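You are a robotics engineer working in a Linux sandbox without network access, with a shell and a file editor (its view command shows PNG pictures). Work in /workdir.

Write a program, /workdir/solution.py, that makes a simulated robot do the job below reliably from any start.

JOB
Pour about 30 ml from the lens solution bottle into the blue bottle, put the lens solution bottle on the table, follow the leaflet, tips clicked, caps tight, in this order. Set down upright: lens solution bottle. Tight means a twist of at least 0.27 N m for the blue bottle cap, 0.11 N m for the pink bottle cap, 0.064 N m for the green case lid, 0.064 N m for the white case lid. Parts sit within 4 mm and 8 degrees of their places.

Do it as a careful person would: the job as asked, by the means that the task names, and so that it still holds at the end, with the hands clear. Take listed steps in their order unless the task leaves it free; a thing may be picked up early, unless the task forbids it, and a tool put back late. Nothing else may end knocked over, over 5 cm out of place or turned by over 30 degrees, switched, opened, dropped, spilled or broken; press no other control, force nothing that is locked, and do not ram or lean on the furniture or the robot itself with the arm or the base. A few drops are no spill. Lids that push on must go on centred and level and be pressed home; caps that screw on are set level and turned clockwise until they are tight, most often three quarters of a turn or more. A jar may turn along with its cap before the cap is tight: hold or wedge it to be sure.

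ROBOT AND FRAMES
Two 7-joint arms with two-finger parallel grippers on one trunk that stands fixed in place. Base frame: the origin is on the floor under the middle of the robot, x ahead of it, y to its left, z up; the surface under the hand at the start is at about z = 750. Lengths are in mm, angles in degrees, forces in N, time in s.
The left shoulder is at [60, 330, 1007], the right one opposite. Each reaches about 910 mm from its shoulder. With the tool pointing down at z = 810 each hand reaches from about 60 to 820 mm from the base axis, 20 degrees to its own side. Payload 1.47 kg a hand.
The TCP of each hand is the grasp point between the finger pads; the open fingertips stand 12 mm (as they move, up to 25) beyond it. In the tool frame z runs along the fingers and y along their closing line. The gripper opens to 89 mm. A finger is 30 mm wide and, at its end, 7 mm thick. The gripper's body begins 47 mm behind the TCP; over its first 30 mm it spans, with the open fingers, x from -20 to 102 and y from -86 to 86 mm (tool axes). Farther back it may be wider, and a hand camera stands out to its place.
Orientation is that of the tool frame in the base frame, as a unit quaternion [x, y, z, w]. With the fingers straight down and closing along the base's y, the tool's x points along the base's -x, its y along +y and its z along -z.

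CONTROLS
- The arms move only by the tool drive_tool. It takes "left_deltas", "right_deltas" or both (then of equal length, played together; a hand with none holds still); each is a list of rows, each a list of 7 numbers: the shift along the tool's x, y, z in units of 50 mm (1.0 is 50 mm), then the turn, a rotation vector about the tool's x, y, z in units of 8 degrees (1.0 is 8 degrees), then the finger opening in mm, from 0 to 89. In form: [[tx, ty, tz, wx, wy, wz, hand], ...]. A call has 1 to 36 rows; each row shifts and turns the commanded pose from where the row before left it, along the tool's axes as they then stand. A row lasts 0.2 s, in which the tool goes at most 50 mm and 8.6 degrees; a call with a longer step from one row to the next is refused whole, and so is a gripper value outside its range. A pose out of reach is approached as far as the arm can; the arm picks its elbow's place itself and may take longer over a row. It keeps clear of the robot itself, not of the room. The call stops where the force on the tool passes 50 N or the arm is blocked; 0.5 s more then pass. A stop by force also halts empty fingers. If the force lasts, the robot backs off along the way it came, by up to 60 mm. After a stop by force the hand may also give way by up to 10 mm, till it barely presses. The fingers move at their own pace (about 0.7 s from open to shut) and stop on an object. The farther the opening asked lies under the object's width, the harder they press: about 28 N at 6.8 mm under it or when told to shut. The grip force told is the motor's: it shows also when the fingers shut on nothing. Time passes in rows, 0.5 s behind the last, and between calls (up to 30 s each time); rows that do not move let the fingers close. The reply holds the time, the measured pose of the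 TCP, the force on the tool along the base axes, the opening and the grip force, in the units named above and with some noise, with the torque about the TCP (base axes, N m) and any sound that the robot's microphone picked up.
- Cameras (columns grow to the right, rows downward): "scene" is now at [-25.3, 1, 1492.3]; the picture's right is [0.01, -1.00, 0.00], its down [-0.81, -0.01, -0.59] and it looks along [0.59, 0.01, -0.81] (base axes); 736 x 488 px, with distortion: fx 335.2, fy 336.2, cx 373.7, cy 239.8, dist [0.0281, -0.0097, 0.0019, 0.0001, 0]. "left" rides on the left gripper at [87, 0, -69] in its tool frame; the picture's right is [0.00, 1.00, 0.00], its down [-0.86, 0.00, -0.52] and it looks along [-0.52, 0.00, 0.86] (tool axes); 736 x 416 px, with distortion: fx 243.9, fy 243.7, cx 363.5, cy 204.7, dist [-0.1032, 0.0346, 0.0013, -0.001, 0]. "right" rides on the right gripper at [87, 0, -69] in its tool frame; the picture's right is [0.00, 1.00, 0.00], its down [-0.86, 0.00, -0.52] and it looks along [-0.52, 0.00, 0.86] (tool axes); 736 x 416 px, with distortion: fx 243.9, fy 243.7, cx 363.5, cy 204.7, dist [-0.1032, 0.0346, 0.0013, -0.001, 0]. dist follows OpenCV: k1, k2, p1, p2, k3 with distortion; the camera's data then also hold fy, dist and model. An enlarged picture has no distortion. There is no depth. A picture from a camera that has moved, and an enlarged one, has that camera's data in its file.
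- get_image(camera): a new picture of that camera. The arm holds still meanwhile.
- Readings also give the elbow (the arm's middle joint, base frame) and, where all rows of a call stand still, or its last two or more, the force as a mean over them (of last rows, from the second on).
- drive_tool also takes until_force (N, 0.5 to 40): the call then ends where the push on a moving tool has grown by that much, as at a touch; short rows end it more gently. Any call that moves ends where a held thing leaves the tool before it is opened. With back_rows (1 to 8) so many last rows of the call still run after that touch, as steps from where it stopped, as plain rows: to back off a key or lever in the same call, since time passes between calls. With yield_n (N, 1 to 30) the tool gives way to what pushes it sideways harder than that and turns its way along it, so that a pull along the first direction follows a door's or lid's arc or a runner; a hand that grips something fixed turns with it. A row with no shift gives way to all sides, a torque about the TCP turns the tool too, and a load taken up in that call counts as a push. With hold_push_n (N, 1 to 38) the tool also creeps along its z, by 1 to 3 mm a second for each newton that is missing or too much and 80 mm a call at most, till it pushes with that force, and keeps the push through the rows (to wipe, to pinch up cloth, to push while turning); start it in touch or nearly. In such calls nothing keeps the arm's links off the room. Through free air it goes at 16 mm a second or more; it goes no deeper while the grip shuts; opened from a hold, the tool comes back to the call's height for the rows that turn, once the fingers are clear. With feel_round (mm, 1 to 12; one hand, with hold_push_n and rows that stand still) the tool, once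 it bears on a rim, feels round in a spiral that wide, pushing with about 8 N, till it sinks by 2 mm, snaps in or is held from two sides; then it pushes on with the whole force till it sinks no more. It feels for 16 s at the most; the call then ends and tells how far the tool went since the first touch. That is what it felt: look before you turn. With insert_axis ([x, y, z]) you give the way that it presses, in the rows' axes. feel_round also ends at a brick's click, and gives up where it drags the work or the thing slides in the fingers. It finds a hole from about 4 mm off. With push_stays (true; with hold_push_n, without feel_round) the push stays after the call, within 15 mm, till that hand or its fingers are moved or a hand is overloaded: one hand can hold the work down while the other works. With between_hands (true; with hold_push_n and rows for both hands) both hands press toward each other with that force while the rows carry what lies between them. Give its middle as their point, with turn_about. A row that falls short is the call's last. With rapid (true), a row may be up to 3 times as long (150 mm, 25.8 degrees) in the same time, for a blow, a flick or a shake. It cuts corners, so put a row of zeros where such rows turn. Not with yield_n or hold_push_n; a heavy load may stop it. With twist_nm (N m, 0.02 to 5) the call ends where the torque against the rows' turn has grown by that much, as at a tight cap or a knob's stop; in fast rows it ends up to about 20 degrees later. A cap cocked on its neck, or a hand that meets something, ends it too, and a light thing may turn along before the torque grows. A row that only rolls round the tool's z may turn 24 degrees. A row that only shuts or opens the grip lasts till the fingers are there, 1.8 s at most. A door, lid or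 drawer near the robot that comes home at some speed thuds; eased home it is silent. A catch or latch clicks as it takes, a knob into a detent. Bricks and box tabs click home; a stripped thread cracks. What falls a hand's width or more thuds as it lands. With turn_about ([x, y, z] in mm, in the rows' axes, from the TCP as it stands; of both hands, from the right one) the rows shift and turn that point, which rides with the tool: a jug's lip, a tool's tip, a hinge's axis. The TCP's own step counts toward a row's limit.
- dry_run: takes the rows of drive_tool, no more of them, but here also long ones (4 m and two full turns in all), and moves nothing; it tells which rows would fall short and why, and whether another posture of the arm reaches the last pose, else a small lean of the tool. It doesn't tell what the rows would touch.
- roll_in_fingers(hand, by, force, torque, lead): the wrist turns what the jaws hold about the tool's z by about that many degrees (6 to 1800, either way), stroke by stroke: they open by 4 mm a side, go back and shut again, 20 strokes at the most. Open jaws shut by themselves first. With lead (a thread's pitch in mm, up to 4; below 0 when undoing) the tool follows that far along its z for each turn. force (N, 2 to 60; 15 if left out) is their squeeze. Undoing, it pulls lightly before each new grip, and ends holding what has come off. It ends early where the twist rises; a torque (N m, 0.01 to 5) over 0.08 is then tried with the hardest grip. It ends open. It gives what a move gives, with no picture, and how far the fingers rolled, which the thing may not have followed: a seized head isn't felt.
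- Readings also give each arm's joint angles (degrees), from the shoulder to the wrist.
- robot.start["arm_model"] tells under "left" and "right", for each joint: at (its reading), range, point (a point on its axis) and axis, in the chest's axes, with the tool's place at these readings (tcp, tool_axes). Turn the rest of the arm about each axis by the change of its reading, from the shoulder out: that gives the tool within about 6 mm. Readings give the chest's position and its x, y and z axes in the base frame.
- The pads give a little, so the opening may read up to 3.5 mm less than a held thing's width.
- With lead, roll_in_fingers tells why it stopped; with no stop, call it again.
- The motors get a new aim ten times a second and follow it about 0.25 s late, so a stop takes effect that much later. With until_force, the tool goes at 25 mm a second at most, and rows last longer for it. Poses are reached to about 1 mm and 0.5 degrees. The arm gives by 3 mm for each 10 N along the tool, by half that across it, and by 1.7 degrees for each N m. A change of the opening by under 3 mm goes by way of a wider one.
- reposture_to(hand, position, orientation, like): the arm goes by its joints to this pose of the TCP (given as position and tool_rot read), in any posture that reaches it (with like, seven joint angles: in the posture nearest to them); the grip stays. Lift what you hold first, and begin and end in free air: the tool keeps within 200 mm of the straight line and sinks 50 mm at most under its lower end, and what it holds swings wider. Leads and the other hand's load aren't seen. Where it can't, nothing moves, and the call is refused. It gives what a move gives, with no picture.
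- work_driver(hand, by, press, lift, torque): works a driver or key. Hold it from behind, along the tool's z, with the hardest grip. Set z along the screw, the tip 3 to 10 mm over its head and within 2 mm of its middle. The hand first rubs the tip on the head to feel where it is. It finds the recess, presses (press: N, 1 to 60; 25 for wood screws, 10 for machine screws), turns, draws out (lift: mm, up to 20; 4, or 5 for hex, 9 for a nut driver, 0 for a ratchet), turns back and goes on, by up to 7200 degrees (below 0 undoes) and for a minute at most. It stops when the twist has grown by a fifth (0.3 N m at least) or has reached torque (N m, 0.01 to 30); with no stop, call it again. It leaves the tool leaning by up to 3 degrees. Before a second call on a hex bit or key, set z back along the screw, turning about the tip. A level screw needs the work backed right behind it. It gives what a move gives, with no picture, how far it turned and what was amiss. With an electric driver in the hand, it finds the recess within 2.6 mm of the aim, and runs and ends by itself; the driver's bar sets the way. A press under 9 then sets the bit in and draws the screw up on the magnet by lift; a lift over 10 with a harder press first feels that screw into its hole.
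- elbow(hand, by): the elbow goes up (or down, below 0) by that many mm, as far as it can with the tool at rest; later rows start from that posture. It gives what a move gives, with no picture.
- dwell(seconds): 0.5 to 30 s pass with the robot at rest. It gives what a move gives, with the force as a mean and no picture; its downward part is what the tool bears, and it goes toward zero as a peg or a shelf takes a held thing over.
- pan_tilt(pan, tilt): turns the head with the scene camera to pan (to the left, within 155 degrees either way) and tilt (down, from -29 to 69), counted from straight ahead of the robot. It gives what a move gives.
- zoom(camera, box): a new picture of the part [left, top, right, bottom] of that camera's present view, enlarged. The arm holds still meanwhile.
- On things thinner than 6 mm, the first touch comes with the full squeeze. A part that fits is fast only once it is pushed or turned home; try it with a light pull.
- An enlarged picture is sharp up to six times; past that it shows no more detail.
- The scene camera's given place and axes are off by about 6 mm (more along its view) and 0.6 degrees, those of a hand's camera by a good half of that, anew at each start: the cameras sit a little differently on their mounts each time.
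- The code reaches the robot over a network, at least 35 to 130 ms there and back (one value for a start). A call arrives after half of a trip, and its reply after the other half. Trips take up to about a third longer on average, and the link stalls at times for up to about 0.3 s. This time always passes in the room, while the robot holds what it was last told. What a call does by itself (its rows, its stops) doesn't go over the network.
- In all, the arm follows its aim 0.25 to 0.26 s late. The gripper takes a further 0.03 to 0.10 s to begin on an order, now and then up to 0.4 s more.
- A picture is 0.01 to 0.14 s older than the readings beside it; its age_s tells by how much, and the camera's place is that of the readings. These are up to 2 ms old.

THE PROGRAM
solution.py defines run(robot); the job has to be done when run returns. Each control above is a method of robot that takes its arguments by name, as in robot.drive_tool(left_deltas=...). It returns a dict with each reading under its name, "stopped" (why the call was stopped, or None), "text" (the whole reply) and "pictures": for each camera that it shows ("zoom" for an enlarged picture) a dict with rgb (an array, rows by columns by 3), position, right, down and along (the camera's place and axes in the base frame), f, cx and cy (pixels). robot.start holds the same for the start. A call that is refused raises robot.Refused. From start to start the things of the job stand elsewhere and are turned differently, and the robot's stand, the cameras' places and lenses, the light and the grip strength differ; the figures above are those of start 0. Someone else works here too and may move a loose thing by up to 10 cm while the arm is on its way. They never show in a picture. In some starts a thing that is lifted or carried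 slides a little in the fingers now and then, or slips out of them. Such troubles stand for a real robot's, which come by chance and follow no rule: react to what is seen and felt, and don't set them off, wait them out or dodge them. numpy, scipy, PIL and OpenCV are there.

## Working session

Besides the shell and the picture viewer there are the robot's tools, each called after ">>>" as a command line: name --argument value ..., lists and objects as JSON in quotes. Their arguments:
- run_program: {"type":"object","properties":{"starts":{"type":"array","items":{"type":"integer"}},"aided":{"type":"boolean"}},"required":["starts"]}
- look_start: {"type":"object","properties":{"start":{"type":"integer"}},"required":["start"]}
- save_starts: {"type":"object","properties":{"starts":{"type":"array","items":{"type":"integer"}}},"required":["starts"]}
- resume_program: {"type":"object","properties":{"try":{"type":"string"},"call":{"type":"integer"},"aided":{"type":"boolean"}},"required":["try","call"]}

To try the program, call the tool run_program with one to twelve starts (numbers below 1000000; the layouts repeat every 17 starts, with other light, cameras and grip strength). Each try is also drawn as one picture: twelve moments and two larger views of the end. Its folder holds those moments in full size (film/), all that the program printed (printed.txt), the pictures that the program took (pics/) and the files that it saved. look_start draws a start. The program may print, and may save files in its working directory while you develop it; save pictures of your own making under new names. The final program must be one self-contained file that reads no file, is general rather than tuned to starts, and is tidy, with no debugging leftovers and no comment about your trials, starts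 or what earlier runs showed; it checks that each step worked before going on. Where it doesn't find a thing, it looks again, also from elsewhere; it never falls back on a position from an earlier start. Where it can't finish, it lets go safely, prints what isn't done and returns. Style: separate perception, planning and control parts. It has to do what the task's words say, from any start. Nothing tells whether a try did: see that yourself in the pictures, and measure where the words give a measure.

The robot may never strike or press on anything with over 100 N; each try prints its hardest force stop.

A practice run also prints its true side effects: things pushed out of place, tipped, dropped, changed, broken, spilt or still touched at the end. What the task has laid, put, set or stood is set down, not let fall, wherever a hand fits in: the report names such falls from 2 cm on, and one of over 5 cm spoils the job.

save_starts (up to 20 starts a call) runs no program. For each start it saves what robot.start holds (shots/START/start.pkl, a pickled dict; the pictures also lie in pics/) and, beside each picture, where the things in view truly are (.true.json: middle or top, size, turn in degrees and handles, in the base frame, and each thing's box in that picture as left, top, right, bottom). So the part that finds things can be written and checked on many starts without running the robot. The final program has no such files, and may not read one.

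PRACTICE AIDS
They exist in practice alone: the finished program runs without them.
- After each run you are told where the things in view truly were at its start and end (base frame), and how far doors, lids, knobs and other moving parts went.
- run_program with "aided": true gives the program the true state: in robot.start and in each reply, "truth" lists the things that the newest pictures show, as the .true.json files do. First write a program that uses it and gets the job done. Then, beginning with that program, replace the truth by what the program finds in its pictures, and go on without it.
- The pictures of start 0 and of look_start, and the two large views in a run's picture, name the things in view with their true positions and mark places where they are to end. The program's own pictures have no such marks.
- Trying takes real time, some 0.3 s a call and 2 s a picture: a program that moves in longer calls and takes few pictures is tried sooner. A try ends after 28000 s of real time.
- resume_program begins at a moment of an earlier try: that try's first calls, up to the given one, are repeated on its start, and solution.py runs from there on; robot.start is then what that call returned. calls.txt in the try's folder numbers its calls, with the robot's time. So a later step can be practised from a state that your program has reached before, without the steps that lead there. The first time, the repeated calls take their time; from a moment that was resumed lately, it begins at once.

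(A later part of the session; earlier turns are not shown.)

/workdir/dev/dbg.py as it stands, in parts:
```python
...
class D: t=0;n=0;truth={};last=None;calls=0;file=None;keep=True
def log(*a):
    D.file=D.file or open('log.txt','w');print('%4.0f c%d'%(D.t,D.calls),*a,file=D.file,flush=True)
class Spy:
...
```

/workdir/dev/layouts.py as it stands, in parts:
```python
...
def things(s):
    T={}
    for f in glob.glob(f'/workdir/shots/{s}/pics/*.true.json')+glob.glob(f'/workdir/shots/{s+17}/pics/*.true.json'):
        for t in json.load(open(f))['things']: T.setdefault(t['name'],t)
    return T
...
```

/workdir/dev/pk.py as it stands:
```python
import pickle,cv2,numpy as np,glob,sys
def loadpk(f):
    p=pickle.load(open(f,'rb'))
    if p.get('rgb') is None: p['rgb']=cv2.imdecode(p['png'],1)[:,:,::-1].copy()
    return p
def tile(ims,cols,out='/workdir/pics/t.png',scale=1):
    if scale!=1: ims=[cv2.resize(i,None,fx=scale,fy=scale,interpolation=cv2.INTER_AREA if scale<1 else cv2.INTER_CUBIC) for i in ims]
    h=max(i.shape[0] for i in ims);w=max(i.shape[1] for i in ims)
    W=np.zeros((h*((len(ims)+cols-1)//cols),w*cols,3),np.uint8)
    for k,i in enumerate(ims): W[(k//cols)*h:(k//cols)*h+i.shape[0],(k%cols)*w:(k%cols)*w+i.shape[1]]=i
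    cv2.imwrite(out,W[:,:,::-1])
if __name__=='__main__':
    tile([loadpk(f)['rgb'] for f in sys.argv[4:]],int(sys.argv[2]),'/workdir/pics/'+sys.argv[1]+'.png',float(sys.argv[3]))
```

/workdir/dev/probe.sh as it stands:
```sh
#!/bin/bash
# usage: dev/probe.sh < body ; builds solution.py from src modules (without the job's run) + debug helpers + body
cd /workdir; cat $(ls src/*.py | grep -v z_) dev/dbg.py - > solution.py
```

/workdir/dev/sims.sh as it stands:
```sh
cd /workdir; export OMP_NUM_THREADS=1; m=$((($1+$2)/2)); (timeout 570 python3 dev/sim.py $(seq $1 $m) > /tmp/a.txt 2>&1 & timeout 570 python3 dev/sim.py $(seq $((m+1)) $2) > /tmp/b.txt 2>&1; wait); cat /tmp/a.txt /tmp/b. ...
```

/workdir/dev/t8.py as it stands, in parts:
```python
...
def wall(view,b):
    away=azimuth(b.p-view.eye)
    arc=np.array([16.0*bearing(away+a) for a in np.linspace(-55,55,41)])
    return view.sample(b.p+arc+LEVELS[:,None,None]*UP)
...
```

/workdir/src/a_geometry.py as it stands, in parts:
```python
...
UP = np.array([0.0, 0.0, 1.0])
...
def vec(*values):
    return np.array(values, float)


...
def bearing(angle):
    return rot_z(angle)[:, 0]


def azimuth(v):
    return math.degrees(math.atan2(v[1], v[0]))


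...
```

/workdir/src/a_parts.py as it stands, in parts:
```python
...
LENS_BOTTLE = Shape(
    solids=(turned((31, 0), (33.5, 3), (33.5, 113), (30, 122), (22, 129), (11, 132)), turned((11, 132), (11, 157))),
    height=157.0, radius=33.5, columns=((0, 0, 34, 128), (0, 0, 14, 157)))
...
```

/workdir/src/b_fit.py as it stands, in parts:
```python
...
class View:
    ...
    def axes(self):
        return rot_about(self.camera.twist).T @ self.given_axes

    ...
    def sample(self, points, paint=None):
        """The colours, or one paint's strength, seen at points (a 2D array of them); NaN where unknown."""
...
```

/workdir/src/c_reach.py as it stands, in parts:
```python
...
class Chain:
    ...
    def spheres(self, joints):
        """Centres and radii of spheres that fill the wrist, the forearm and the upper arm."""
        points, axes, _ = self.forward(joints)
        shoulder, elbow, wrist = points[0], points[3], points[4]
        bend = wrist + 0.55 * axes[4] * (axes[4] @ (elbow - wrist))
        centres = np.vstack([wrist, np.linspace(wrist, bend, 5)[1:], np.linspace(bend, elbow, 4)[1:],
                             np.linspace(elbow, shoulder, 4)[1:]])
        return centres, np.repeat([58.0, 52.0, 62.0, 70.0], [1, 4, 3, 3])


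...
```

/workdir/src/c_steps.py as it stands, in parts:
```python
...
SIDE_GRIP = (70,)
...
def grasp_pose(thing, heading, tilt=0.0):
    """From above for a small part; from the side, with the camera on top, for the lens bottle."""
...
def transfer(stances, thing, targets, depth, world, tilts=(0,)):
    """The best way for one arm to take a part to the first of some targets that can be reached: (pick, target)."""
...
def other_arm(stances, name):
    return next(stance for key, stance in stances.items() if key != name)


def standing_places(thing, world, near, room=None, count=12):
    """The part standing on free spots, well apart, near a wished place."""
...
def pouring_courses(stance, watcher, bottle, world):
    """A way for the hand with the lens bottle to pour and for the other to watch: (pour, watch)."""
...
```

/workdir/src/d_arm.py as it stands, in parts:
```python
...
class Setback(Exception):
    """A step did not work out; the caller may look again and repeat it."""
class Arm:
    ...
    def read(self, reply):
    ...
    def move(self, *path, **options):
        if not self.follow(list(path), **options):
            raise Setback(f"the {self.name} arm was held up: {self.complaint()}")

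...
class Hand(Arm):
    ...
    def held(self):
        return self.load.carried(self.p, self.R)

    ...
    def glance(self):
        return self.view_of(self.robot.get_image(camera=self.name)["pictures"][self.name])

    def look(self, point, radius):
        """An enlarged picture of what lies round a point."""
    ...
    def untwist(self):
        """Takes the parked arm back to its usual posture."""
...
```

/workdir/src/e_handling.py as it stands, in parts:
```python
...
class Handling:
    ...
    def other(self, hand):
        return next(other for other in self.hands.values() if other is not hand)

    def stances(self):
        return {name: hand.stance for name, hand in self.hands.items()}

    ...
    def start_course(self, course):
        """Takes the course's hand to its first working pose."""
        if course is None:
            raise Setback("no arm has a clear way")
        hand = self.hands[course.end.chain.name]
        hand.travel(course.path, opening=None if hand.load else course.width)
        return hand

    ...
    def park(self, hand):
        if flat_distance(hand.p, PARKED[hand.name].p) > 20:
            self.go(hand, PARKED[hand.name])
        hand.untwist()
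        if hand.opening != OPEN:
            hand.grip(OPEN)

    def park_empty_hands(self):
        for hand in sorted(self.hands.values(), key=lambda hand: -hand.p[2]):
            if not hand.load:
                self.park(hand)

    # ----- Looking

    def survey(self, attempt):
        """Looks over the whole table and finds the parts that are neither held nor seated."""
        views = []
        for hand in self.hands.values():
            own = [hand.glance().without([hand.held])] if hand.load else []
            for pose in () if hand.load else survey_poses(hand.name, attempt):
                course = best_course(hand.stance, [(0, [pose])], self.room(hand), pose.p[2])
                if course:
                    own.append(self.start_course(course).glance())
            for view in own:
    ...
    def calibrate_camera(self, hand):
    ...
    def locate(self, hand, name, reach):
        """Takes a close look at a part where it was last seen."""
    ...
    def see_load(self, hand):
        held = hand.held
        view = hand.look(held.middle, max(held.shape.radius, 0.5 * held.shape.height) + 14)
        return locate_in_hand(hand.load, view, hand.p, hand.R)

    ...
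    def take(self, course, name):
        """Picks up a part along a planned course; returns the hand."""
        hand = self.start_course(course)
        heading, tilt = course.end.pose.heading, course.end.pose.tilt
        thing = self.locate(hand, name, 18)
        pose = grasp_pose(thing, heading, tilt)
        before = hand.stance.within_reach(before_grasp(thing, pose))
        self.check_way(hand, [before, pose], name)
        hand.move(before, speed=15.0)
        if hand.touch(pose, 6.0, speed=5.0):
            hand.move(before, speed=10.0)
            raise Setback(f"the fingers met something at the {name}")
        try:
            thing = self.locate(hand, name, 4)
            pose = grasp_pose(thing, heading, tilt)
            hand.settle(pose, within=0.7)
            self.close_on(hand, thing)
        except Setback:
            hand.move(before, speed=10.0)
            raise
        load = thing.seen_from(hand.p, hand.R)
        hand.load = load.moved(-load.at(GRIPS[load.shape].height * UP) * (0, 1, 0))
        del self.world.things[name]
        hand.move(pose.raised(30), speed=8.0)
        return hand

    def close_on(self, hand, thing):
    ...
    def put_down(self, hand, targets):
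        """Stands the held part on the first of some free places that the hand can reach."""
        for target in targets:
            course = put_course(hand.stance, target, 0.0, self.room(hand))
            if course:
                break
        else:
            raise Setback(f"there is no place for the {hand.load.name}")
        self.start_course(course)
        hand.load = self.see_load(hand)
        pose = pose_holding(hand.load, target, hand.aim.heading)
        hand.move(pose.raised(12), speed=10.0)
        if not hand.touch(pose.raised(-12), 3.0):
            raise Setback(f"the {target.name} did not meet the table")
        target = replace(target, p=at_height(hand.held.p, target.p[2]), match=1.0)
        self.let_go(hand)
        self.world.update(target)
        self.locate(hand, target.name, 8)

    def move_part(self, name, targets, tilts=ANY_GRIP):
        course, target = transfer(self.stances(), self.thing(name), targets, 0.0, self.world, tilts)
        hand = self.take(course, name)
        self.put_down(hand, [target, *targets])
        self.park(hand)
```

```bash
cd /workdir; python3 - <<'E'
import re
def sub(f,a,b):
    s=open(f).read();assert s.count(a)==1,(f,a,s.count(a));open(f,'w').write(s.replace(a,b))
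sub('src/c_reach.py','''        centres = np.vstack([wrist, np.linspace(wrist, bend, 5)[1:], np.linspace(bend, elbow, 4)[1:],
                             np.linspace(elbow, shoulder, 4)[1:]])
        return centres, np.repeat([58.0, 52.0, 62.0, 70.0], [1, 4, 3, 3])''','''        centres = np.vstack([wrist + np.outer((-42, 0, 42), axes[5]), np.linspace(wrist, bend, 5)[1:],
                             np.linspace(bend, elbow, 4)[1:], np.linspace(elbow, shoulder, 4)[1:]])
        return centres, np.repeat([58.0, 56.0, 62.0, 70.0], [3, 4, 3, 3])''')
sub('src/c_steps.py','''

# ----- Looking
''','''

def lens_bottle_places(lens, world):
    return standing_places(lens, world, world.board.at(vec(230, 410, 0)))


def pouring_places(pick, stances, world):
    """Where the blue bottle could be filled: where it stands, if that will do, and free spots on the board."""
    bottle, watcher = world.things["blue bottle"], other_arm(stances, pick.end.chain.name)
    for place in [bottle, *standing_places(bottle, world, vec(450, 120, 0), count=20)]:
        if pouring_courses(pick.end, watcher, place, replace(world, things={**world.things, bottle.name: place}))[0]:
            yield place


# ----- Looking
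''')
E
cat > src/b_level.py <<'E'


# =============================================================================
# Perception: the liquid in the blue bottle
# =============================================================================

LEVELS = np.arange(8.0, 54.0, 0.5)
INNER_RADIUS, INNER_FLOOR = 16.8, 1.7


def far_wall(view, bottle):
    """The colours seen on the inside of the bottle's far wall, by level and round the wall."""
    away = azimuth(bottle.p - view.eye)
    arc = np.array([INNER_RADIUS * bearing(away + angle) for angle in np.linspace(-45, 45, 31)])
    return view.sample(bottle.p + arc + LEVELS[:, None, None] * UP)


def volume_risen_to(before, after):
    """The ml up to the level below which the far wall has changed its look; 0 if there is no such level."""
    change = np.linalg.norm(after - before * np.nanmedian(after[-20:] / before[-20:]), axis=-1)
    changed = np.clip(np.nanmedian(change, axis=1) / 0.12, 0, 1)
    steps = ndimage.correlate1d(changed, np.repeat([1, -1], 5) / 5, mode="nearest")
    above = np.cumsum(changed[::-1])[::-1] / np.arange(len(changed), 0, -1)
    best = np.argmax(steps - above)
    if steps[best] < 0.35:
        return 0.0
    return math.pi * INNER_RADIUS ** 2 * (LEVELS[best] - INNER_FLOOR) / 1000
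E
cat > src/g_pouring.py <<'E'


# =============================================================================
# Control: pouring
# =============================================================================

DOSE = 30.0


class Pouring(Handling):
    """Fills the blue bottle with one hand while the other hand's camera watches the level."""

    filled = 0.0

    def take_lens_bottle(self):
        """Takes the lens bottle, after moving the blue bottle if the arms have no room to pour where it stands."""
        for _ in range(3):
            lens, bottle = self.thing("lens bottle"), self.thing("blue bottle")
            pick, _ = transfer(self.stances(), lens, lens_bottle_places(lens, self.world), 0.0, self.world, SIDE_GRIP)
            places = pouring_places(pick, self.stances(), self.world) if pick else iter(())
            first = next(places, None)
            if first is bottle:
                return self.take(pick, lens.name)
            if first:
                self.move_part(bottle.name, [first, *itertools.islice(places, 2)])
        raise Setback("there is no way to pour")

    def weigh(self, hand, count=4):
        return -np.mean([self.robot.dwell(seconds=5)[hand.name + "_mean force"][2] for _ in range(count)])

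    def fill(self):
        hand = self.take_lens_bottle()
        watcher = self.other(hand)
        pour, watch = pouring_courses(hand.stance, watcher.stance, self.thing("blue bottle"), self.world)
        self.start_course(watch)
        self.start_course(pour)
        heading = hand.aim.heading
        bottle = self.locate(watcher, "blue bottle", 10)
        at = functools.partial(pouring_pose, hand.load, bottle.top, heading)
        for lean in (22, 45, 62, 70):
            hand.move(at(lean), speed=15.0, turn=3.0)
            hand.glance()
        weight = self.weigh(hand, 12)
        lean = 75.0
        hand.move(at(lean), speed=3.0, turn=1.0)
        watcher.look(bottle.top, 60)
        empty = far_wall(watcher.look(bottle.at(45 * UP), 48), bottle)
        while self.filled < DOSE - 5 and lean < 90:
            lean += 0.25
            hand.move(at(lean), ease=False)
            self.filled = volume_risen_to(empty, far_wall(watcher.look(bottle.at(45 * UP), 48), bottle))
            log('  v%d lean %.2f/%.2f' % (D.n, lean, hand.held.lean), '%.1f' % self.filled, hand.p - hand.aim.p)
        hand.move(at(lean - 8), turn=4.0, ease=False)
        hand.move(at(70), turn=4.0)
        for _ in range(3):
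            self.filled = volume_risen_to(empty, far_wall(watcher.look(bottle.at(45 * UP), 48), bottle))
            log('  v%d final %.1f' % (D.n, self.filled))
            self.robot.dwell(seconds=1)
        log('weight %.3f poured %.1f' % (weight, (weight - self.weigh(hand, 12)) / 0.00981))
        hand.move(*[at(lean) for lean in (62, 45, 22, 0)], speed=15.0, turn=3.0)
        self.park(watcher)
        self.put_down(hand, lens_bottle_places(hand.held, self.world))
        self.park(hand)
E
python3 - <<'E'
def sub(f,a,b):
    s=open(f).read();assert s.count(a)==1,(f,a,s.count(a));open(f,'w').write(s.replace(a,b))
sub('/workdir/src/e_handling.py','''        hand.load = self.see_load(hand)
''','''        self.see_load(hand)
''')
sub('/workdir/src/e_handling.py','''            thing = self.locate(hand, name, 4)
            pose = grasp_pose(thing, heading, tilt)
''','''            if thing.shape is not LENS_BOTTLE:
                thing = self.locate(hand, name, 4)
            pose = grasp_pose(thing, heading, tilt)
''')
sub('/workdir/src/e_handling.py','''        del self.world.things[name]
''','''        del self.world.things[name]
        if thing.shape is LENS_BOTTLE:
            hand.glance()
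''')
E
dev/probe.sh <<'E'
def run(robot):
    J=Pouring(Spy(robot))
    for h in J.hands.values(): h.untwist()
    J.survey(0)
    for h in J.hands.values(): J.calibrate_camera(h)
    try: J.fill()
    except Setback as e: log('SETBACK',e);print(e)
E
dev/sims.sh 0 16 | cut -c1-230
```

```text
bash: dev/sims.sh: Permission denied
```

```bash
cd /workdir; bash dev/sims.sh 0 16 | cut -c1-230
```

```text
0 C528,-57/166 lens h89 ->222,416 pour h19 1.0 w-80 0.3 1s| R, R, L, R, R, L l-88/76 3.4 60 2.8 l-96/76 3.5 90 2.3 7s, R, R l18, R l18, 16s
1 C382,-191/47 lens h99 ->254,396 pour h20 1.0 w-80 0.3 2s| L, L, R, R, L, L r144/76 4.4 60 2.9 l-112/76 3.1 90 2.2 6s, R, L l18, R r24, 15s
2 C383,-11/97 lens h99 ->243,407 pour h29 1.0 w-80 0.2 2s| L, R, R, L, L, L r119/76 4.0 60 2.8 l-128/76 3.9 60 2.9 6s, R, R r18, L r18, 16s
3 C549,-150/91 lens h119 ->237,404 pour h10 1.0 w-80 0.3 1s| R, L, R, L, R, L r95/76 3.2 60 3.5 l-96/76 3.1 60 2.7 8s, R, R r18, R r18, 19s
4 C543,-29/-93 lens h140 ->236,404 pour h0 1.2 w-80 0.3 1s| L, L, R, R, L, L l-88/76 3.5 90 2.7 r88/76 3.2 90 2.3 7s, R, R l18, L l24, 15s
5 C459,-80/85 lens h90 ->258,393 pour h29 1.0 w-80 0.2 2s| L, R, L, R, L, R r112/76 3.8 60 2.8 l-104/76 3.5 90 2.2 6s, L, R l18, R l18, 17s
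6 C317,-65/-118 lens h100 ->223,407 pour h20 1.0 w-80 0.3 2s| L, R, R, R, L, L l-136/76 3.4 60 2.8 r160/76 4.0 90 2.5 7s, L, R l18, L l24, 17s
7 C368,-164/23 lens h90 ->210,411 pour h10 1.0 w-80 0.3 2s| L, L, L, R, L, R r128/76 4.7 60 3.4 l-112/76 3.0 90 2.2 7s, L, L l18, R l24, 17s
8 C337,-72/14 lens h110 ->241,398 pour h29 1.1 w-80 0.2 1s| R, L, L, R, R, L r120/76 4.9 60 3.7 l-128/76 3.0 60 2.7 8s, L, L l18, R l24, 18s
9 C366,-95/-92 lens h109 ->249,401 pour h-10 2.5 w-80 0.3 1s| L, L, R, L, L, R l-120/76 3.0 90 2.5 r119/76 3.5 60 3.0 5s, R, R l18, L l18, 14s
10 C419,-11/-90 lens h70 ->228,411 pour h0 1.0 w-80 0.3 1s| L, L, NO blue tip relay relay, L, L, L l-120/76 3.0 60 2.8 r120/76 3.0 60 2.8, L, R l18, R l24, 15s
11 C444,57/161 lens h-90 ->233,402 pour h-70 1.0 w-70 1.4 4s| L, L, L, R, L, L r111/76 3.0 90 2.5 l-120/76 3.5 60 2.8 9s, L, R l18, L l24, 20s
12 C426,-85/-130 lens h69 ->216,421 pour h10 1.0 w-80 0.3 2s| L, R, L, R, L, R l-104/76 3.4 90 2.2 r112/76 3.5 60 2.8 6s, R, L l18, R l24, 15s
13 C360,-129/-177 lens h120 ->228,417 pour h19 1.4 w-80 0.5 2s| L, L, R, R, L, R l-112/76 3.5 90 2.2 l-104/76 4.9 90 2.2 6s, R, L l18, L l24, 16s
14 C353,-125/-91 lens h99 ->230,398 pour h30 1.1 w-80 0.2 2s| L, L, L, L, L, L l-120/76 3.0 90 2.4 r136/76 3.5 60 3.2 7s, L, R l18, L l24, 17s
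15 C380,-67/-16 lens h90 ->241,397 pour h-39 1.1 w70 0.4 2s| L, R, L, L, R, L l-112/76 4.1 90 2.4 l-120/76 3.2 90 2.6 9s, R, R l18, L l24, 19s
16 C283,-45/-88 lens h99 ->251,392 pour h29 1.0 w-80 0.2 3s| R, L, L, R, R, L l-136/76 3.4 60 3.1 r160/76 3.7 90 2.6 11s, R, L l18, L l24, 23s
```

>>> run_program --starts '[0,1,2,3,6,11]' --aided true

```text
start 0: the program ran to its end; ended at 384 s after 199 calls; force stops 0; side effects: none; picture: runs/030_start0/film.png
truly, at the start (base frame, mm): lens solution bottle middle [443.0, 334.0, 828.0], turned -104.0 degrees; blue bottle middle [518.0, 91.0, 796.0], turned 172.0 degrees; table top [665.0, -20.0, 750.0], turned -90.0 degrees; travel caddy middle [528.0, -57.0, 772.0], turned 166.0 degrees; pink bottle middle [376.0, -293.0, 796.0], turned -144.0 degrees; twin case middle [556.0, -181.0, 767.0], turned -163.0 degrees; blue dropper tip middle [268.0, 41.0, 770.0], turned -136.0 degrees; blue bottle cap middle [377.0, 160.0, 775.0], turned -54.0 degrees; pink dropper tip middle [509.0, -278.0, 770.0], turned -179.0 degrees; pink bottle cap middle [450.0, -203.0, 775.0], turned 153.0 degrees; green case lid middle [278.0, -46.0, 764.0], turned 96.0 degrees; white case lid middle [418.0, -409.0, 764.0], turned 57.0 degrees
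truly, at the end (base frame, mm): lens solution bottle middle [669.0, 304.0, 828.0], turned -143.0 degrees; blue bottle middle [518.0, 91.0, 796.0], turned 172.0 degrees; table top [665.0, -20.0, 750.0], turned -90.0 degrees; travel caddy middle [528.0, -57.0, 772.0], turned 166.0 degrees; pink bottle middle [376.0, -293.0, 796.0], turned -144.0 degrees; twin case middle [556.0, -181.0, 767.0], turned -163.0 degrees; blue dropper tip middle [268.0, 41.0, 770.0], turned -136.0 degrees; blue bottle cap middle [377.0, 160.0, 775.0], turned -54.0 degrees; pink dropper tip middle [509.0, -278.0, 770.0], turned -179.0 degrees; pink bottle cap middle [450.0, -203.0, 775.0], turned 153.0 degrees; green case lid middle [278.0, -46.0, 764.0], turned 96.0 degrees; white case lid middle [418.0, -409.0, 764.0], turned 57.0 degrees
truly, parts that move: lens solution bottle flip lid turns from 0 (shut) to 150 (open) degrees: -0 at the start, -0 to -0 on the way, -0 at the end

start 1: the program ran to its end; ended at 158 s after 74 calls; force stops 0; side effects: solution is still touched; picture: runs/030_start1/film.png
truly, at the start (base frame, mm): lens solution bottle middle [431.0, 258.0, 828.0], turned -125.0 degrees; blue bottle middle [397.0, -56.0, 796.0], turned 9.0 degrees; table top [665.0, -70.0, 750.0], turned -90.0 degrees; travel caddy middle [382.0, -191.0, 772.0], turned 47.0 degrees; pink bottle middle [318.0, 31.0, 796.0], turned -110.0 degrees; twin case middle [557.0, -108.0, 767.0], turned -14.0 degrees; blue dropper tip middle [285.0, 139.0, 770.0], turned -135.0 degrees; blue bottle cap middle [480.0, 2.0, 775.0], turned 116.0 degrees; pink dropper tip middle [443.0, -312.0, 770.0], turned 122.0 degrees; pink bottle cap middle [264.0, -352.0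, 775.0], turned 121.0 degrees; green case lid middle [556.0, -19.0, 764.0], turned -82.0 degrees; white case lid middle [527.0, -242.0, 764.0], turned -49.0 degrees; cream work board middle [416.0, -172.0, 754.0], turned -93.0 degrees
truly, at the end (base frame, mm): lens solution bottle middle [430.0, 258.0, 859.0], turned -124.0 degrees; blue bottle middle [397.0, -56.0, 796.0], turned 9.0 degrees; table top [665.0, -70.0, 750.0], turned -90.0 degrees; travel caddy middle [382.0, -191.0, 772.0], turned 47.0 degrees; pink bottle middle [318.0, 31.0, 796.0], turned -110.0 degrees; twin case middle [557.0, -108.0, 767.0], turned -14.0 degrees; blue dropper tip middle [285.0, 139.0, 770.0], turned -135.0 degrees; blue bottle cap middle [480.0, 2.0, 775.0], turned 116.0 degrees; pink dropper tip middle [443.0, -312.0, 770.0], turned 122.0 degrees; pink bottle cap middle [264.0, -352.0, 775.0], turned 121.0 degrees; green case lid middle [556.0, -19.0, 764.0], turned -82.0 degrees; white case lid middle [527.0, -242.0, 764.0], turned -49.0 degrees; lens solution bottle flip lid middle [598.0, 284.0, 771.0], turned to -0.0 degrees (shut 0.0, open 150.0); lens solution bottle cap middle [598.0, 284.0, 759.0], turned -79.0 degrees; cream work board middle [416.0, -172.0, 754.0], turned -93.0 degrees
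truly, parts that move: lens solution bottle flip lid turns from 0 (shut) to 150 (open) degrees: -0 at the start, -0 to -0 on the way, -0 at the end
left hand would fall short: row 4, 5, 6, 7 (row 4: the arm would meet the other arm; short by 43.0 mm and 5.0 degrees; no clear posture reaches the last pose from here)

start 2: the program ran to its end; ended at 383 s after 194 calls; force stops 0; side effects: none; picture: runs/030_start2/film.png
truly, at the start (base frame, mm): lens solution bottle middle [447.0, 423.0, 828.0], turned 104.0 degrees; blue bottle middle [367.0, 107.0, 796.0], turned -66.0 degrees; table top [665.0, 80.0, 750.0], turned -90.0 degrees; travel caddy middle [383.0, -11.0, 772.0], turned 97.0 degrees; pink bottle middle [443.0, -317.0, 796.0], turned -21.0 degrees; twin case middle [526.0, -16.0, 767.0], turned -19.0 degrees; blue dropper tip middle [522.0, -73.0, 770.0], turned -28.0 degrees; blue bottle cap middle [520.0, 150.0, 775.0], turned -36.0 degrees; pink dropper tip middle [296.0, -254.0, 770.0], turned 76.0 degrees; pink bottle cap middle [368.0, -167.0, 775.0], turned 93.0 degrees; green case lid middle [342.0, 243.0, 764.0], turned 123.0 degrees; white case lid middle [545.0, 46.0, 764.0], turned 35.0 degrees; cream work board middle [411.0, -23.0, 754.0], turned -92.0 degrees
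truly, at the end (base frame, mm): lens solution bottle middle [653.0, 384.0, 828.0], turned 64.0 degrees; blue bottle middle [367.0, 107.0, 796.0], turned -66.0 degrees; travel caddy middle [383.0, -11.0, 772.0], turned 97.0 degrees; pink bottle middle [443.0, -317.0, 796.0], turned -21.0 degrees; blue bottle cap middle [520.0, 150.0, 775.0], turned -36.0 degrees; pink dropper tip middle [296.0, -254.0, 770.0], turned 76.0 degrees; pink bottle cap middle [368.0, -167.0, 775.0], turned 93.0 degrees; green case lid middle [342.0, 243.0, 764.0], turned 123.0 degrees; lens solution bottle flip lid middle [654.0, 454.0, 771.0], turned to -0.0 degrees (shut 0.0, open 150.0); lens solution bottle cap middle [654.0, 454.0, 759.0], turned -94.0 degrees; leaflet middle [732.0, 8.0, 883.0], turned -95.0 degrees; artificial flower pot middle [924.0, 394.0, 848.0], turned -90.0 degrees; cream work board middle [411.0, -23.0, 754.0], turned -92.0 degrees
truly, parts that move: lens solution bottle flip lid turns from 0 (shut) to 150 (open) degrees: -0 at the start, -0 to -0 on the way, -0 at the end
no arm has a clear way

start 3: the program ran to its end; ended at 352 s after 184 calls; force stops 0; side effects: solution is still touched; picture: runs/030_start3/film.png
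truly, at the start (base frame, mm): lens solution bottle middle [408.0, 343.0, 828.0], turned 0.0 degrees; blue bottle middle [417.0, -125.0, 796.0], turned 6.0 degrees; table top [665.0, 30.0, 750.0], turned -90.0 degrees; travel caddy middle [549.0, -150.0, 772.0], turned 91.0 degrees; pink bottle middle [300.0, -69.0, 796.0], turned -24.0 degrees; twin case middle [524.0, 197.0, 767.0], turned -84.0 degrees; blue dropper tip middle [423.0, 246.0, 770.0], turned 93.0 degrees; blue bottle cap middle [461.0, 191.0, 775.0], turned -9.0 degrees; pink dropper tip middle [443.0, 0.0, 770.0], turned 146.0 degrees; pink bottle cap middle [373.0, -250.0, 775.0], turned -6.0 degrees; green case lid middle [577.0, -29.0, 764.0], turned -121.0 degrees; white case lid middle [499.0, 71.0, 764.0], turned -110.0 degrees
truly, at the end (base frame, mm): lens solution bottle middle [338.0, -140.0, 891.0], turned -112.0 degrees; blue bottle middle [417.0, -125.0, 796.0], turned 6.0 degrees; table top [665.0, 30.0, 750.0], turned -90.0 degrees; travel caddy middle [549.0, -150.0, 772.0], turned 91.0 degrees; pink bottle middle [300.0, -69.0, 796.0], turned -24.0 degrees; blue bottle cap middle [461.0, 191.0, 775.0], turned -9.0 degrees; pink dropper tip middle [443.0, 0.0, 770.0], turned 146.0 degrees; pink bottle cap middle [373.0, -250.0, 775.0], turned -6.0 degrees; green case lid middle [577.0, -29.0, 764.0], turned -121.0 degrees; white case lid middle [499.0, 71.0, 764.0], turned -110.0 degrees; cream work board middle [433.0, -68.0, 754.0], turned -91.0 degrees; leaflet middle [752.0, -61.0, 883.0], turned -96.0 degrees
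truly, parts that move: lens solution bottle flip lid turns from 0 (shut) to 150 (open) degrees: -0 at the start, -0 to -0 on the way, -0 at the end
left hand would fall short: row 1 (row 1: the arm would meet the other arm; short by 3.0 mm and 0.0 degrees; another posture of the arm reaches the last pose)

start 6: the program ran to its end; ended at 380 s after 200 calls; force stops 0; side effects: none; picture: runs/030_start6/film.png
truly, at the start (base frame, mm): lens solution bottle middle [385.0, 372.0, 828.0], turned -132.0 degrees; blue bottle middle [511.0, 87.0, 796.0], turned 46.0 degrees; table top [665.0, 80.0, 750.0], turned -90.0 degrees; travel caddy middle [317.0, -65.0, 772.0], turned -118.0 degrees; pink bottle middle [496.0, -308.0, 796.0], turned -132.0 degrees; twin case middle [479.0, 17.0, 767.0], turned 34.0 degrees; blue dropper tip middle [285.0, 215.0, 770.0], turned 165.0 degrees; blue bottle cap middle [515.0, 146.0, 775.0], turned 18.0 degrees; pink dropper tip middle [505.0, -194.0, 770.0], turned 8.0 degrees; pink bottle cap middle [332.0, -276.0, 775.0], turned 1.0 degrees; green case lid middle [332.0, 249.0, 764.0], turned -67.0 degrees; white case lid middle [424.0, -104.0, 764.0], turned -80.0 degrees; cream work board middle [415.0, -55.0, 754.0], turned -89.0 degrees; lens solution bottle flip lid middle [523.0, 446.0, 771.0], turned to -0.0 degrees (shut 0.0, open 150.0); lens solution bottle cap middle [523.0, 445.0, 759.0], turned -72.0 degrees; leaflet middle [715.0, -70.0, 883.0], turned -94.0 degrees
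truly, at the end (base frame, mm): lens solution bottle middle [638.0, 352.0, 828.0], turned 169.0 degrees; blue bottle middle [511.0, 87.0, 796.0], turned 46.0 degrees; table top [665.0, 80.0, 750.0], turned -90.0 degrees; travel caddy middle [317.0, -65.0, 772.0], turned -118.0 degrees; pink bottle middle [496.0, -308.0, 796.0], turned -132.0 degrees; twin case middle [479.0, 17.0, 767.0], turned 34.0 degrees; blue dropper tip middle [285.0, 215.0, 770.0], turned 165.0 degrees; blue bottle cap middle [515.0, 146.0, 775.0], turned 18.0 degrees; pink dropper tip middle [505.0, -194.0, 770.0], turned 8.0 degrees; pink bottle cap middle [332.0, -276.0, 775.0], turned 1.0 degrees; green case lid middle [332.0, 249.0, 764.0], turned -67.0 degrees; white case lid middle [424.0, -104.0, 764.0], turned -80.0 degrees; lens solution bottle flip lid middle [523.0, 446.0, 771.0], turned to -0.0 degrees (shut 0.0, open 150.0); lens solution bottle cap middle [523.0, 445.0, 759.0], turned -72.0 degrees; artificial flower pot middle [924.0, 394.0, 848.0], turned -90.0 degrees; leaflet middle [715.0, -70.0, 883.0], turned -94.0 degrees
truly, parts that move: lens solution bottle flip lid turns from 0 (shut) to 150 (open) degrees: -0 at the start, -0 to -0 on the way, -0 at the end
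no arm has a clear way

start 11: the program ran to its end; ended at 409 s after 200 calls; force stops 0; side effects: none; picture: runs/030_start11/film.png
truly, at the start (base frame, mm): lens solution bottle middle [523.0, 463.0, 828.0], turned 23.0 degrees; blue bottle middle [607.0, 362.0, 796.0], turned 87.0 degrees; table top [765.0, 130.0, 750.0], turned -90.0 degrees; travel caddy middle [444.0, 57.0, 772.0], turned 161.0 degrees; pink bottle middle [657.0, 90.0, 796.0], turned -77.0 degrees; twin case middle [625.0, 189.0, 767.0], turned 127.0 degrees; blue dropper tip middle [398.0, 156.0, 770.0], turned 11.0 degrees; blue bottle cap middle [533.0, 330.0, 775.0], turned 179.0 degrees; pink dropper tip middle [606.0, -204.0, 770.0], turned -176.0 degrees; pink bottle cap middle [373.0, -184.0, 775.0], turned -155.0 degrees; green case lid middle [604.0, -124.0, 764.0], turned 100.0 degrees; white case lid middle [563.0, 75.0, 764.0], turned -121.0 degrees
truly, at the end (base frame, mm): lens solution bottle middle [766.0, 465.0, 828.0], turned 53.0 degrees; blue bottle middle [607.0, 362.0, 796.0], turned 87.0 degrees; table top [765.0, 130.0, 750.0], turned -90.0 degrees; travel caddy middle [444.0, 57.0, 772.0], turned 161.0 degrees; pink bottle middle [657.0, 90.0, 796.0], turned -77.0 degrees; twin case middle [625.0, 189.0, 767.0], turned 127.0 degrees; blue bottle cap middle [533.0, 330.0, 775.0], turned 179.0 degrees; pink dropper tip middle [606.0, -204.0, 770.0], turned -176.0 degrees; pink bottle cap middle [373.0, -184.0, 775.0], turned -155.0 degrees; green case lid middle [604.0, -124.0, 764.0], turned 100.0 degrees; white case lid middle [563.0, 75.0, 764.0], turned -121.0 degrees
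truly, parts that move: lens solution bottle flip lid turns from 0 (shut) to 150 (open) degrees: -0 at the start, -0 to -0 on the way, -0 at the end; outlet switch turns from -6 (shut) to 6 (open) degrees: -6 at the start, -6 to -6 on the way, -6 at the end
```

```bash
cd /workdir; for s in 0 1 2; do echo == $s; cut -c1-150 runs/030_start$s/log.txt | tail -n +4; done
```

```text
== 0
 131 c65 take lens bottle left h90 t70 cost 0.1
 141 c68  v17 see lens bottle m0.72 at [441.57 334.7  828.5 ] err [-1.43  0.7   0.5 ] lean 0/0 moved 0.5
 146 c70   touch False short [ 0.83 -0.26 -0.25] F [-0.5  0.9  0.4]
 148 c73   grip 66.7 26.8 [-0.26 -0.86  1.51]
 164 c80  v19 see blue bottle m0.90 at [519.39  90.41 796.  ] err [ 1.39 -0.59  0.  ] lean 0/0 moved 5.2
 243 c105   v26 lean 75.25/75.03 0.0 [0.61 1.27 0.66]
 244 c107   v27 lean 75.50/75.48 0.0 [-0.16  0.06  0.61]
 245 c109   v28 lean 75.75/75.93 0.0 [-0.43  0.14  0.56]
 246 c111   v29 lean 76.00/75.93 0.0 [-0.49  0.03 -0.4 ]
 247 c113   v30 lean 76.25/76.43 0.0 [-0.47  0.24 -0.64]
 248 c115   v31 lean 76.50/76.43 0.0 [-0.44  0.14 -0.99]
 248 c117   v32 lean 76.75/76.88 0.0 [-0.22  0.34 -0.24]
 249 c119   v33 lean 77.00/76.88 0.0 [-0.3   0.35 -0.58]
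 250 c121   v34 lean 77.25/77.22 0.0 [-0.18  0.25  0.07]
 251 c123   v35 lean 77.50/77.79 0.0 [-0.26  0.25  0.82]
 252 c125   v36 lean 77.75/77.68 0.0 [-0.05  0.26  0.48]
 253 c127   v37 lean 78.00/78.13 0.0 [-0.13  0.16  0.13]
 254 c129   v38 lean 78.25/78.01 0.0 [-0.12 -0.64  0.78]
 254 c131   v39 lean 78.50/78.59 0.0 [-0.11 -0.74  0.44]
 255 c133   v40 lean 78.75/78.59 0.0 [ 0.   -0.63  0.09]
 256 c135   v41 lean 79.00/79.08 0.0 [ 0.01 -0.63 -0.16]
 257 c137   v42 lean 79.25/79.08 0.0 [ 0.02 -0.53 -0.6 ]
 258 c139   v43 lean 79.50/79.41 0.0 [ 0.02 -0.53  0.35]
 259 c141   v44 lean 79.75/79.99 0.0 [ 0.32 -0.03 -0.1 ]
 259 c143   v45 lean 80.00/79.99 0.0 [ 0.33 -0.93 -0.34]
 260 c145   v46 lean 80.25/80.33 0.0 [ 0.43 -0.03 -0.59]
 261 c147   v47 lean 80.50/80.32 0.0 [ 0.32 -0.13  0.16]
 262 c149   v48 lean 80.75/80.78 0.0 [ 0.92 -0.03 -0.88]
 263 c151   v49 lean 81.00/80.78 7.8 [ 0.32 -0.03 -0.03]
 264 c153   v50 lean 81.25/81.28 10.0 [ 0.61  0.07 -0.28]
 264 c155   v51 lean 81.50/81.63 13.6 [-0.3  -0.03 -0.52]
 265 c157   v52 lean 81.75/81.63 14.9 [-0.31 -0.04  0.33]
 266 c159   v53 lean 82.00/82.18 20.2 [0.58 0.26 0.09]
 267 c161   v54 lean 82.25/82.18 23.3 [-0.33  1.06  0.04]
 268 c163   v55 lean 82.50/82.53 25.5 [0.96 1.56 0.69]
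 270 c166   v56 final 28.6
 272 c168   v57 final 28.2
 274 c170   v58 final 28.6
 342 c183 weight 3.035 poured 34.7
 357 c187 put_down lens bottle
 363 c190  v59 load m0.81 at [668.2  303.71 862.  ] err [-0.8   0.71 -1.  ] lean 0/0 slide [-0.68 -1.1  -0.07] believed 61] err [ 0.23  0.23 -0.39] le
 368 c192   touch True short [-0.24  0.13 12.1 ] F [-0.1  0.1 -1. ]
 372 c195  v60 see lens bottle m0.69 at [668.11 305.16 828.5 ] err [-0.89  1.16  0.5 ] lean 0/0 moved 1.8
== 1
 137 c64 take lens bottle right h120 t70 cost 0.1
 148 c68  v17 see lens bottle m0.68 at [430.68 257.13 828.5 ] err [-0.32 -0.87  0.5 ] lean 0/0 moved 3.1
 153 c70   touch False short [-0.3  -0.55 -0.65] F [-0.3 -0.7  0.5]
 155 c71   grip 66.9 28.2 [0.45 0.07 0.01]
 157 c74    SETBACK in travel left hand would fall short: row 4, 5, 6, 7 (row 4: the arm would meet the other arm; short by 43.0 mm and 5.0 degrees; n
 157 c74 SETBACK left hand would fall short: row 4, 5, 6, 7 (row 4: the arm would meet the other arm; short by 43.0 mm and 5.0 degrees; no clear postu
== 2
 131 c64 take lens bottle left h80 t70 cost 0.1
 141 c67  v17 see lens bottle m0.73 at [445.97 424.5  828.5 ] err [-1.03  1.5   0.5 ] lean 0/0 moved 0.8
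 146 c69   touch False short [1.11 1.26 1.45] F [-0.2 -0.1  0.1]
 150 c74   grip 65.5 23.0 [-0.12  0.3   0.43]
 168 c81  v19 see blue bottle m0.88 at [367.56 105.39 796.  ] err [ 0.56 -1.61  0.  ] lean 0/0 moved 0.7
 248 c106   v26 lean 75.25/75.14 0.0 [ 0.42 -0.94 -0.13]
 249 c108   v27 lean 75.50/75.51 0.0 [ 0.17 -0.67 -0.28]
 250 c110   v28 lean 75.75/75.51 0.0 [-0.38  0.39 -0.13]
 251 c112   v29 lean 76.00/75.98 0.0 [ 0.06  0.66 -0.49]
 252 c114   v30 lean 76.25/76.22 0.0 [ 0.48  0.08 -0.34]
 253 c116   v31 lean 76.50/76.59 0.0 [ 0.51 -0.01 -0.58]
 254 c118   v32 lean 76.75/76.59 0.0 [ 0.43  0.1  -0.93]
 255 c120   v33 lean 77.00/77.06 0.0 [-0.55 -0.28 -0.18]
 256 c122   v34 lean 77.25/77.55 0.0 [ 0.27 -0.37  0.37]
 257 c124   v35 lean 77.50/77.43 0.0 [ 0.09 -0.36 -0.17]
 258 c126   v36 lean 77.75/77.98 0.0 [-0.49  1.05  0.68]
 259 c128   v37 lean 78.00/77.87 0.0 [-0.37  0.96  0.43]
 260 c130   v38 lean 78.25/78.35 0.0 [ 0.04 -0.03  0.48]
 261 c132   v39 lean 78.50/78.35 0.0 [-0.04 -0.03  0.14]
 262 c134   v40 lean 78.75/78.71 0.0 [-0.03  0.08 -0.11]
 263 c136   v41 lean 79.00/78.71 0.0 [-0.12 -0.01  0.54]
 264 c138   v42 lean 79.25/79.27 0.0 [ 0.19 -0.21 -0.31]
 265 c140   v43 lean 79.50/79.62 0.0 [-0.21 -0.3   0.14]
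 266 c142   v44 lean 79.75/79.62 0.0 [-0.5 -0.3 -0.3]
 267 c144   v45 lean 80.00/80.11 0.0 [-0.49  0.1  -0.45]
 268 c146   v46 lean 80.25/80.00 0.0 [-0.39  0.41  0.5 ]
 269 c148   v47 lean 80.50/80.46 0.0 [-0.29  0.41  0.25]
 270 c150   v48 lean 80.75/80.95 0.0 [ 0.11 -0.59  0.11]
 271 c152   v49 lean 81.00/81.03 8.7 [-0.09  0.51  0.46]
 272 c154   v50 lean 81.25/81.42 12.2 [0.21 0.21 0.51]
 273 c156   v51 lean 81.50/81.39 13.6 [ 0.41 -0.6  -0.04]
 274 c158   v52 lean 81.75/81.86 18.9 [ 0.4  -0.5  -0.18]
 275 c160   v53 lean 82.00/81.86 19.8 [ 0.3  -0.5  -0.53]
 276 c162   v54 lean 82.25/82.37 26.4 [-0.21  0.49  0.52]
 278 c165   v55 final 26.9
 280 c167   v56 final 27.3
 282 c169   v57 final 27.3
 351 c182 weight 3.003 poured 26.8
 366 c186 put_down lens bottle
 374 c189  v58 load m0.84 at [652.26 385.   863.93] err [ 0.26  1.   -1.07] lean 0/0 slide [-0.78 -0.8   0.41] believed 8 ] err [ 0.68  0.31 -0.2 ] le
 379 c191   touch True short [-0.23  0.29 11.9 ] F [ 0.6 -0.9 -0.6]
 383 c194  v59 see lens bottle m0.60 at [652.66 385.64 828.5 ] err [-0.34  1.64  0.5 ] lean 0/0 moved 1.7
 383 c194    SETBACK in start_course no arm has a clear way
 383 c194 SETBACK no arm has a clear way
```

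```bash
cd /workdir; for s in 3 6 11; do echo == $s; cut -c1-150 runs/030_start$s/log.txt | tail -n +4 | grep -v ' 0.0 \['; done; python3 - <<'E'
exec(open('/workdir/dev/env.py').read())
ims=[]
for s in (0,2,6,11):
    L=open(f'/workdir/runs/030_start{s}/log.txt').read().split('\n')
    last=[int(l.split()[2][1:]) for l in L if ' lean ' in l and 'see' not in l and 'load' not in l][-1]
    for n in (24,last-7,last-4,last,last+3):
        im=loadpk(f'/workdir/runs/030_start{s}/v{n:03d}.pk')['rgb'][::-1,::-1]
        ims.append(cv2.resize(im[:,200:536],None,fx=.85,fy=.85,interpolation=cv2.INTER_AREA))
tile(ims,5)
E
```

```text
== 3
 128 c63 take lens bottle left h120 t70 cost 0.1
 139 c67  v17 see lens bottle m0.56 at [407.34 343.36 828.5 ] err [-0.66  0.36  0.5 ] lean 0/0 moved 0.9
 144 c69   touch False short [ 0.54 -0.38  0.65] F [ 0.5 -1.2  0. ]
 145 c70   grip 66.9 27.0 [0.26 0.06 0.13]
 161 c77  v19 see blue bottle m0.89 at [ 417.87 -125.92  796.  ] err [ 0.87 -0.92  0.  ] lean 0/0 moved 4.0
 257 c142   v46 lean 80.25/80.55 6.5 [-0.46 -0.81 -0.06]
 258 c144   v47 lean 80.50/80.55 9.6 [ 0.24 -1.31  0.09]
 258 c146   v48 lean 80.75/80.55 10.9 [-0.57 -0.91 -0.36]
 259 c148   v49 lean 81.00/81.24 11.3 [ 0.23  0.19 -0.5 ]
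 260 c150   v50 lean 81.25/81.24 18.0 [ 0.13 -0.11  0.25]
 261 c152   v51 lean 81.50/81.48 18.0 [ 0.12 -0.01  0.  ]
 262 c154   v52 lean 81.75/81.80 21.1 [ 0.11 -0.31  0.36]
 263 c156   v53 lean 82.00/82.06 22.9 [-0.8   0.88 -0.69]
 264 c158   v54 lean 82.25/82.06 24.2 [-0.71  0.78  0.56]
 264 c160   v55 lean 82.50/82.75 30.4 [-0.62  0.58  0.52]
 267 c163   v56 final 31.7
 269 c165   v57 final 31.7
 270 c167   v58 final 31.7
 338 c180 weight 2.950 poured 28.9
 352 c183 put_down lens bottle
 352 c184    SETBACK in travel left hand would fall short: row 1 (row 1: the arm would meet the other arm; short by 3.0 mm and 0.0 degrees; another po
 352 c184 SETBACK left hand would fall short: row 1 (row 1: the arm would meet the other arm; short by 3.0 mm and 0.0 degrees; another posture of the 
== 6
 132 c64 take lens bottle left h100 t70 cost 0.1
 142 c67  v17 see lens bottle m0.48 at [383.48 372.61 828.5 ] err [-1.52  0.61  0.5 ] lean 0/0 moved 3.1
 147 c69   touch False short [-0.46 -0.66 -0.45] F [ 0.   0.  -0.5]
 152 c76   grip 65.5 27.6 [ 0.02 -0.1   0.09]
 169 c83  v19 see blue bottle m0.77 at [512.2   86.99 796.  ] err [ 1.2  -0.01  0.  ] lean 0/0 moved 2.2
 267 c154   v49 lean 81.00/81.11 8.2 [ 0.42 -0.58 -0.52]
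 268 c156   v50 lean 81.25/81.11 9.6 [ 0.32 -0.38  0.14]
 268 c158   v51 lean 81.50/81.60 17.1 [ 0.21 -0.68 -0.11]
 269 c160   v52 lean 81.75/81.60 17.6 [ 0.31 -0.48 -0.45]
 270 c162   v53 lean 82.00/81.99 17.6 [-0.1   0.61  0.31]
 271 c164   v54 lean 82.25/81.99 22.0 [-1.21 -0.09  0.06]
 272 c166   v55 lean 82.50/82.37 21.5 [-0.43  0.41  0.02]
 273 c168   v56 lean 82.75/83.01 25.1 [ 0.56  0.5  -0.13]
 275 c171   v57 final 30.0
 277 c173   v58 final 30.0
 278 c175   v59 final 30.0
 347 c188 weight 3.021 poured 32.8
 364 c192 put_down lens bottle
 370 c195  v60 load m0.83 at [637.69 352.82 861.06] err [-0.31 -0.18  0.06] lean 0/0 slide [-0.37 -0.59 -0.38] believed 28] err [ 0.44 -0.33  0.28] le
 376 c197   touch True short [ 0.44 -0.17 12.3 ] F [-0.1 -0.3  0. ]
 380 c200  v61 see lens bottle m0.67 at [637.7  352.42 828.5 ] err [-0.3   0.42  0.5 ] lean 0/0 moved 1.0
 380 c200    SETBACK in start_course no arm has a clear way
 380 c200 SETBACK no arm has a clear way
== 11
 138 c64 take lens bottle left h-90 t70 cost 0.1
 150 c67  v17 see lens bottle m0.64 at [523.54 462.8  828.5 ] err [ 0.54 -0.2   0.5 ] lean 0/0 moved 5.0
 155 c69   touch False short [ 0.76  0.16 -0.25] F [-0.3 -0.1  0.2]
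 159 c72   grip 66.9 27.9 [-0.51 -0.2   0.18]
 179 c80  v19 see blue bottle m0.91 at [606.66 362.76 796.  ] err [-0.34  0.76  0.  ] lean 0/0 moved 5.0
 283 c149   v48 lean 80.75/80.76 9.1 [ 0.72 -0.22  0.42]
 284 c151   v49 lean 81.00/80.87 11.8 [ 0.42  0.08 -0.22]
 285 c153   v50 lean 81.25/81.31 14.5 [-0.48  0.09 -0.67]
 286 c155   v51 lean 81.50/81.31 18.0 [-0.48  0.49 -0.02]
 287 c157   v52 lean 81.75/81.85 17.1 [-0.08  0.2  -0.46]
 288 c159   v53 lean 82.00/81.92 22.0 [-0.19  0.01  0.49]
 289 c161   v54 lean 82.25/82.33 22.9 [-0.49  0.02 -0.36]
 290 c163   v55 lean 82.50/82.68 28.2 [-0.19  0.03 -0.3 ]
 293 c166   v56 final 30.4
 295 c168   v57 final 30.4
 297 c170   v58 final 30.4
 366 c183 weight 2.992 poured 31.5
 385 c188 put_down lens bottle
 390 c191  v59 load m0.92 at [766.62 463.62 863.39] err [ 0.62 -0.38  0.39] lean 0/0 slide [ 0.02 -0.22  0.06] believed 39] err [ 0.4  -0.43  0.39] le
 396 c193   touch True short [-0.27  0.39 12.4 ] F [-0.1 -0.3 -0.9]
 400 c196  v60 see lens bottle m0.93 at [766.36 464.44 828.5 ] err [ 0.36 -0.56  0.5 ] lean 0/0 moved 0.1Traceback (most recent call last):
  File "<stdin>", line 5, in <module>
ValueError: invalid literal for int() with base 10: 'al'
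```

View /workdir/pics/t.png

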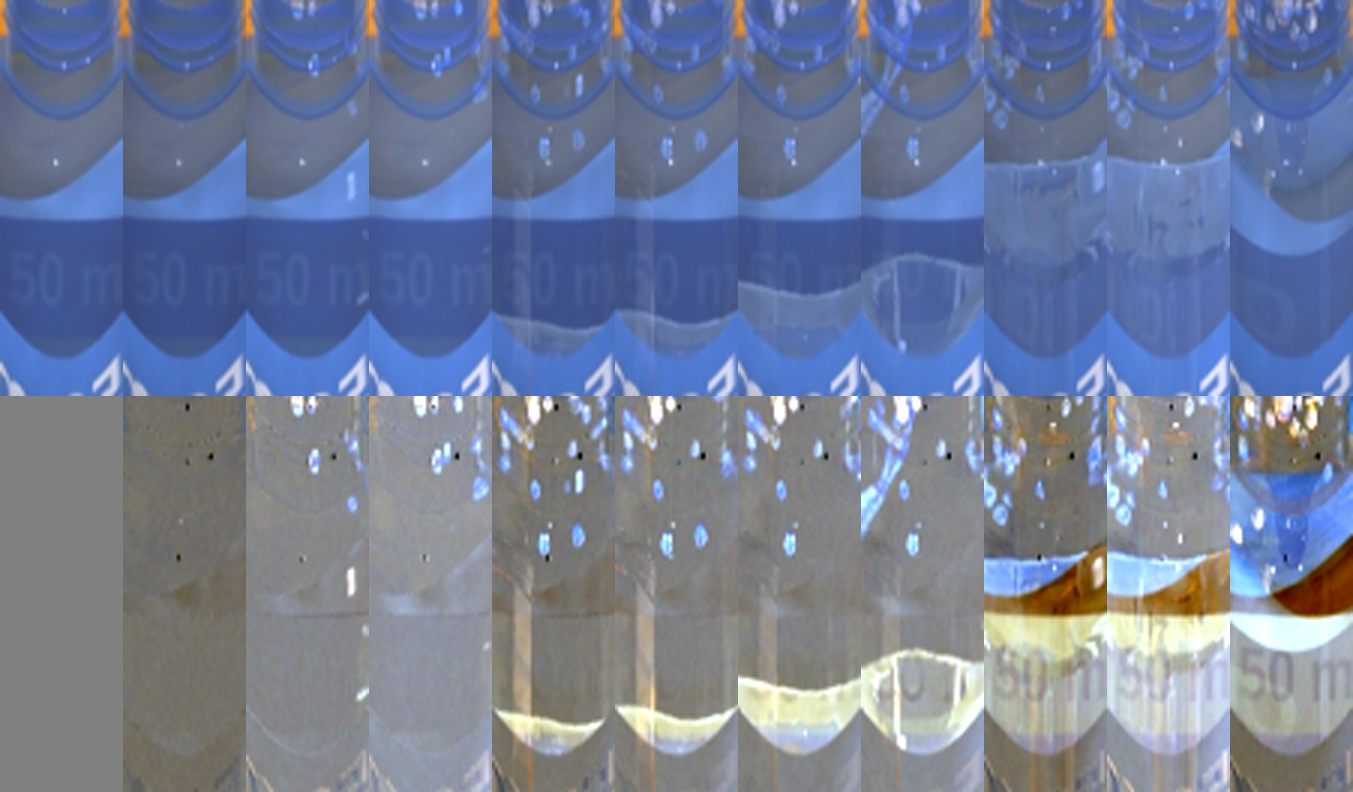

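```bash
cd /workdir; cat > dev/pourview.py <<'E'
exec(open('/workdir/dev/env.py').read())
import re
ims=[]
for r in sys.argv[1:]:
    r=r.replace('_','_start');L=open(f'/workdir/runs/{r}/log.txt').read()
    N=[int(x) for x in re.findall(r'v(\d+) lean',L)];last=N[-1]
    for n in (N[0]-2,last-9,last-5,last,last+3):
        im=loadpk(f'/workdir/runs/{r}/v{n:03d}.pk')['rgb'][::-1,::-1]
        ims.append(cv2.resize(im[:,190:546],None,fx=.8,fy=.8,interpolation=cv2.INTER_AREA))
tile(ims,5)
E
python3 dev/pourview.py 030_0 030_2 030_6 030_11
```

```text
(no output)
```

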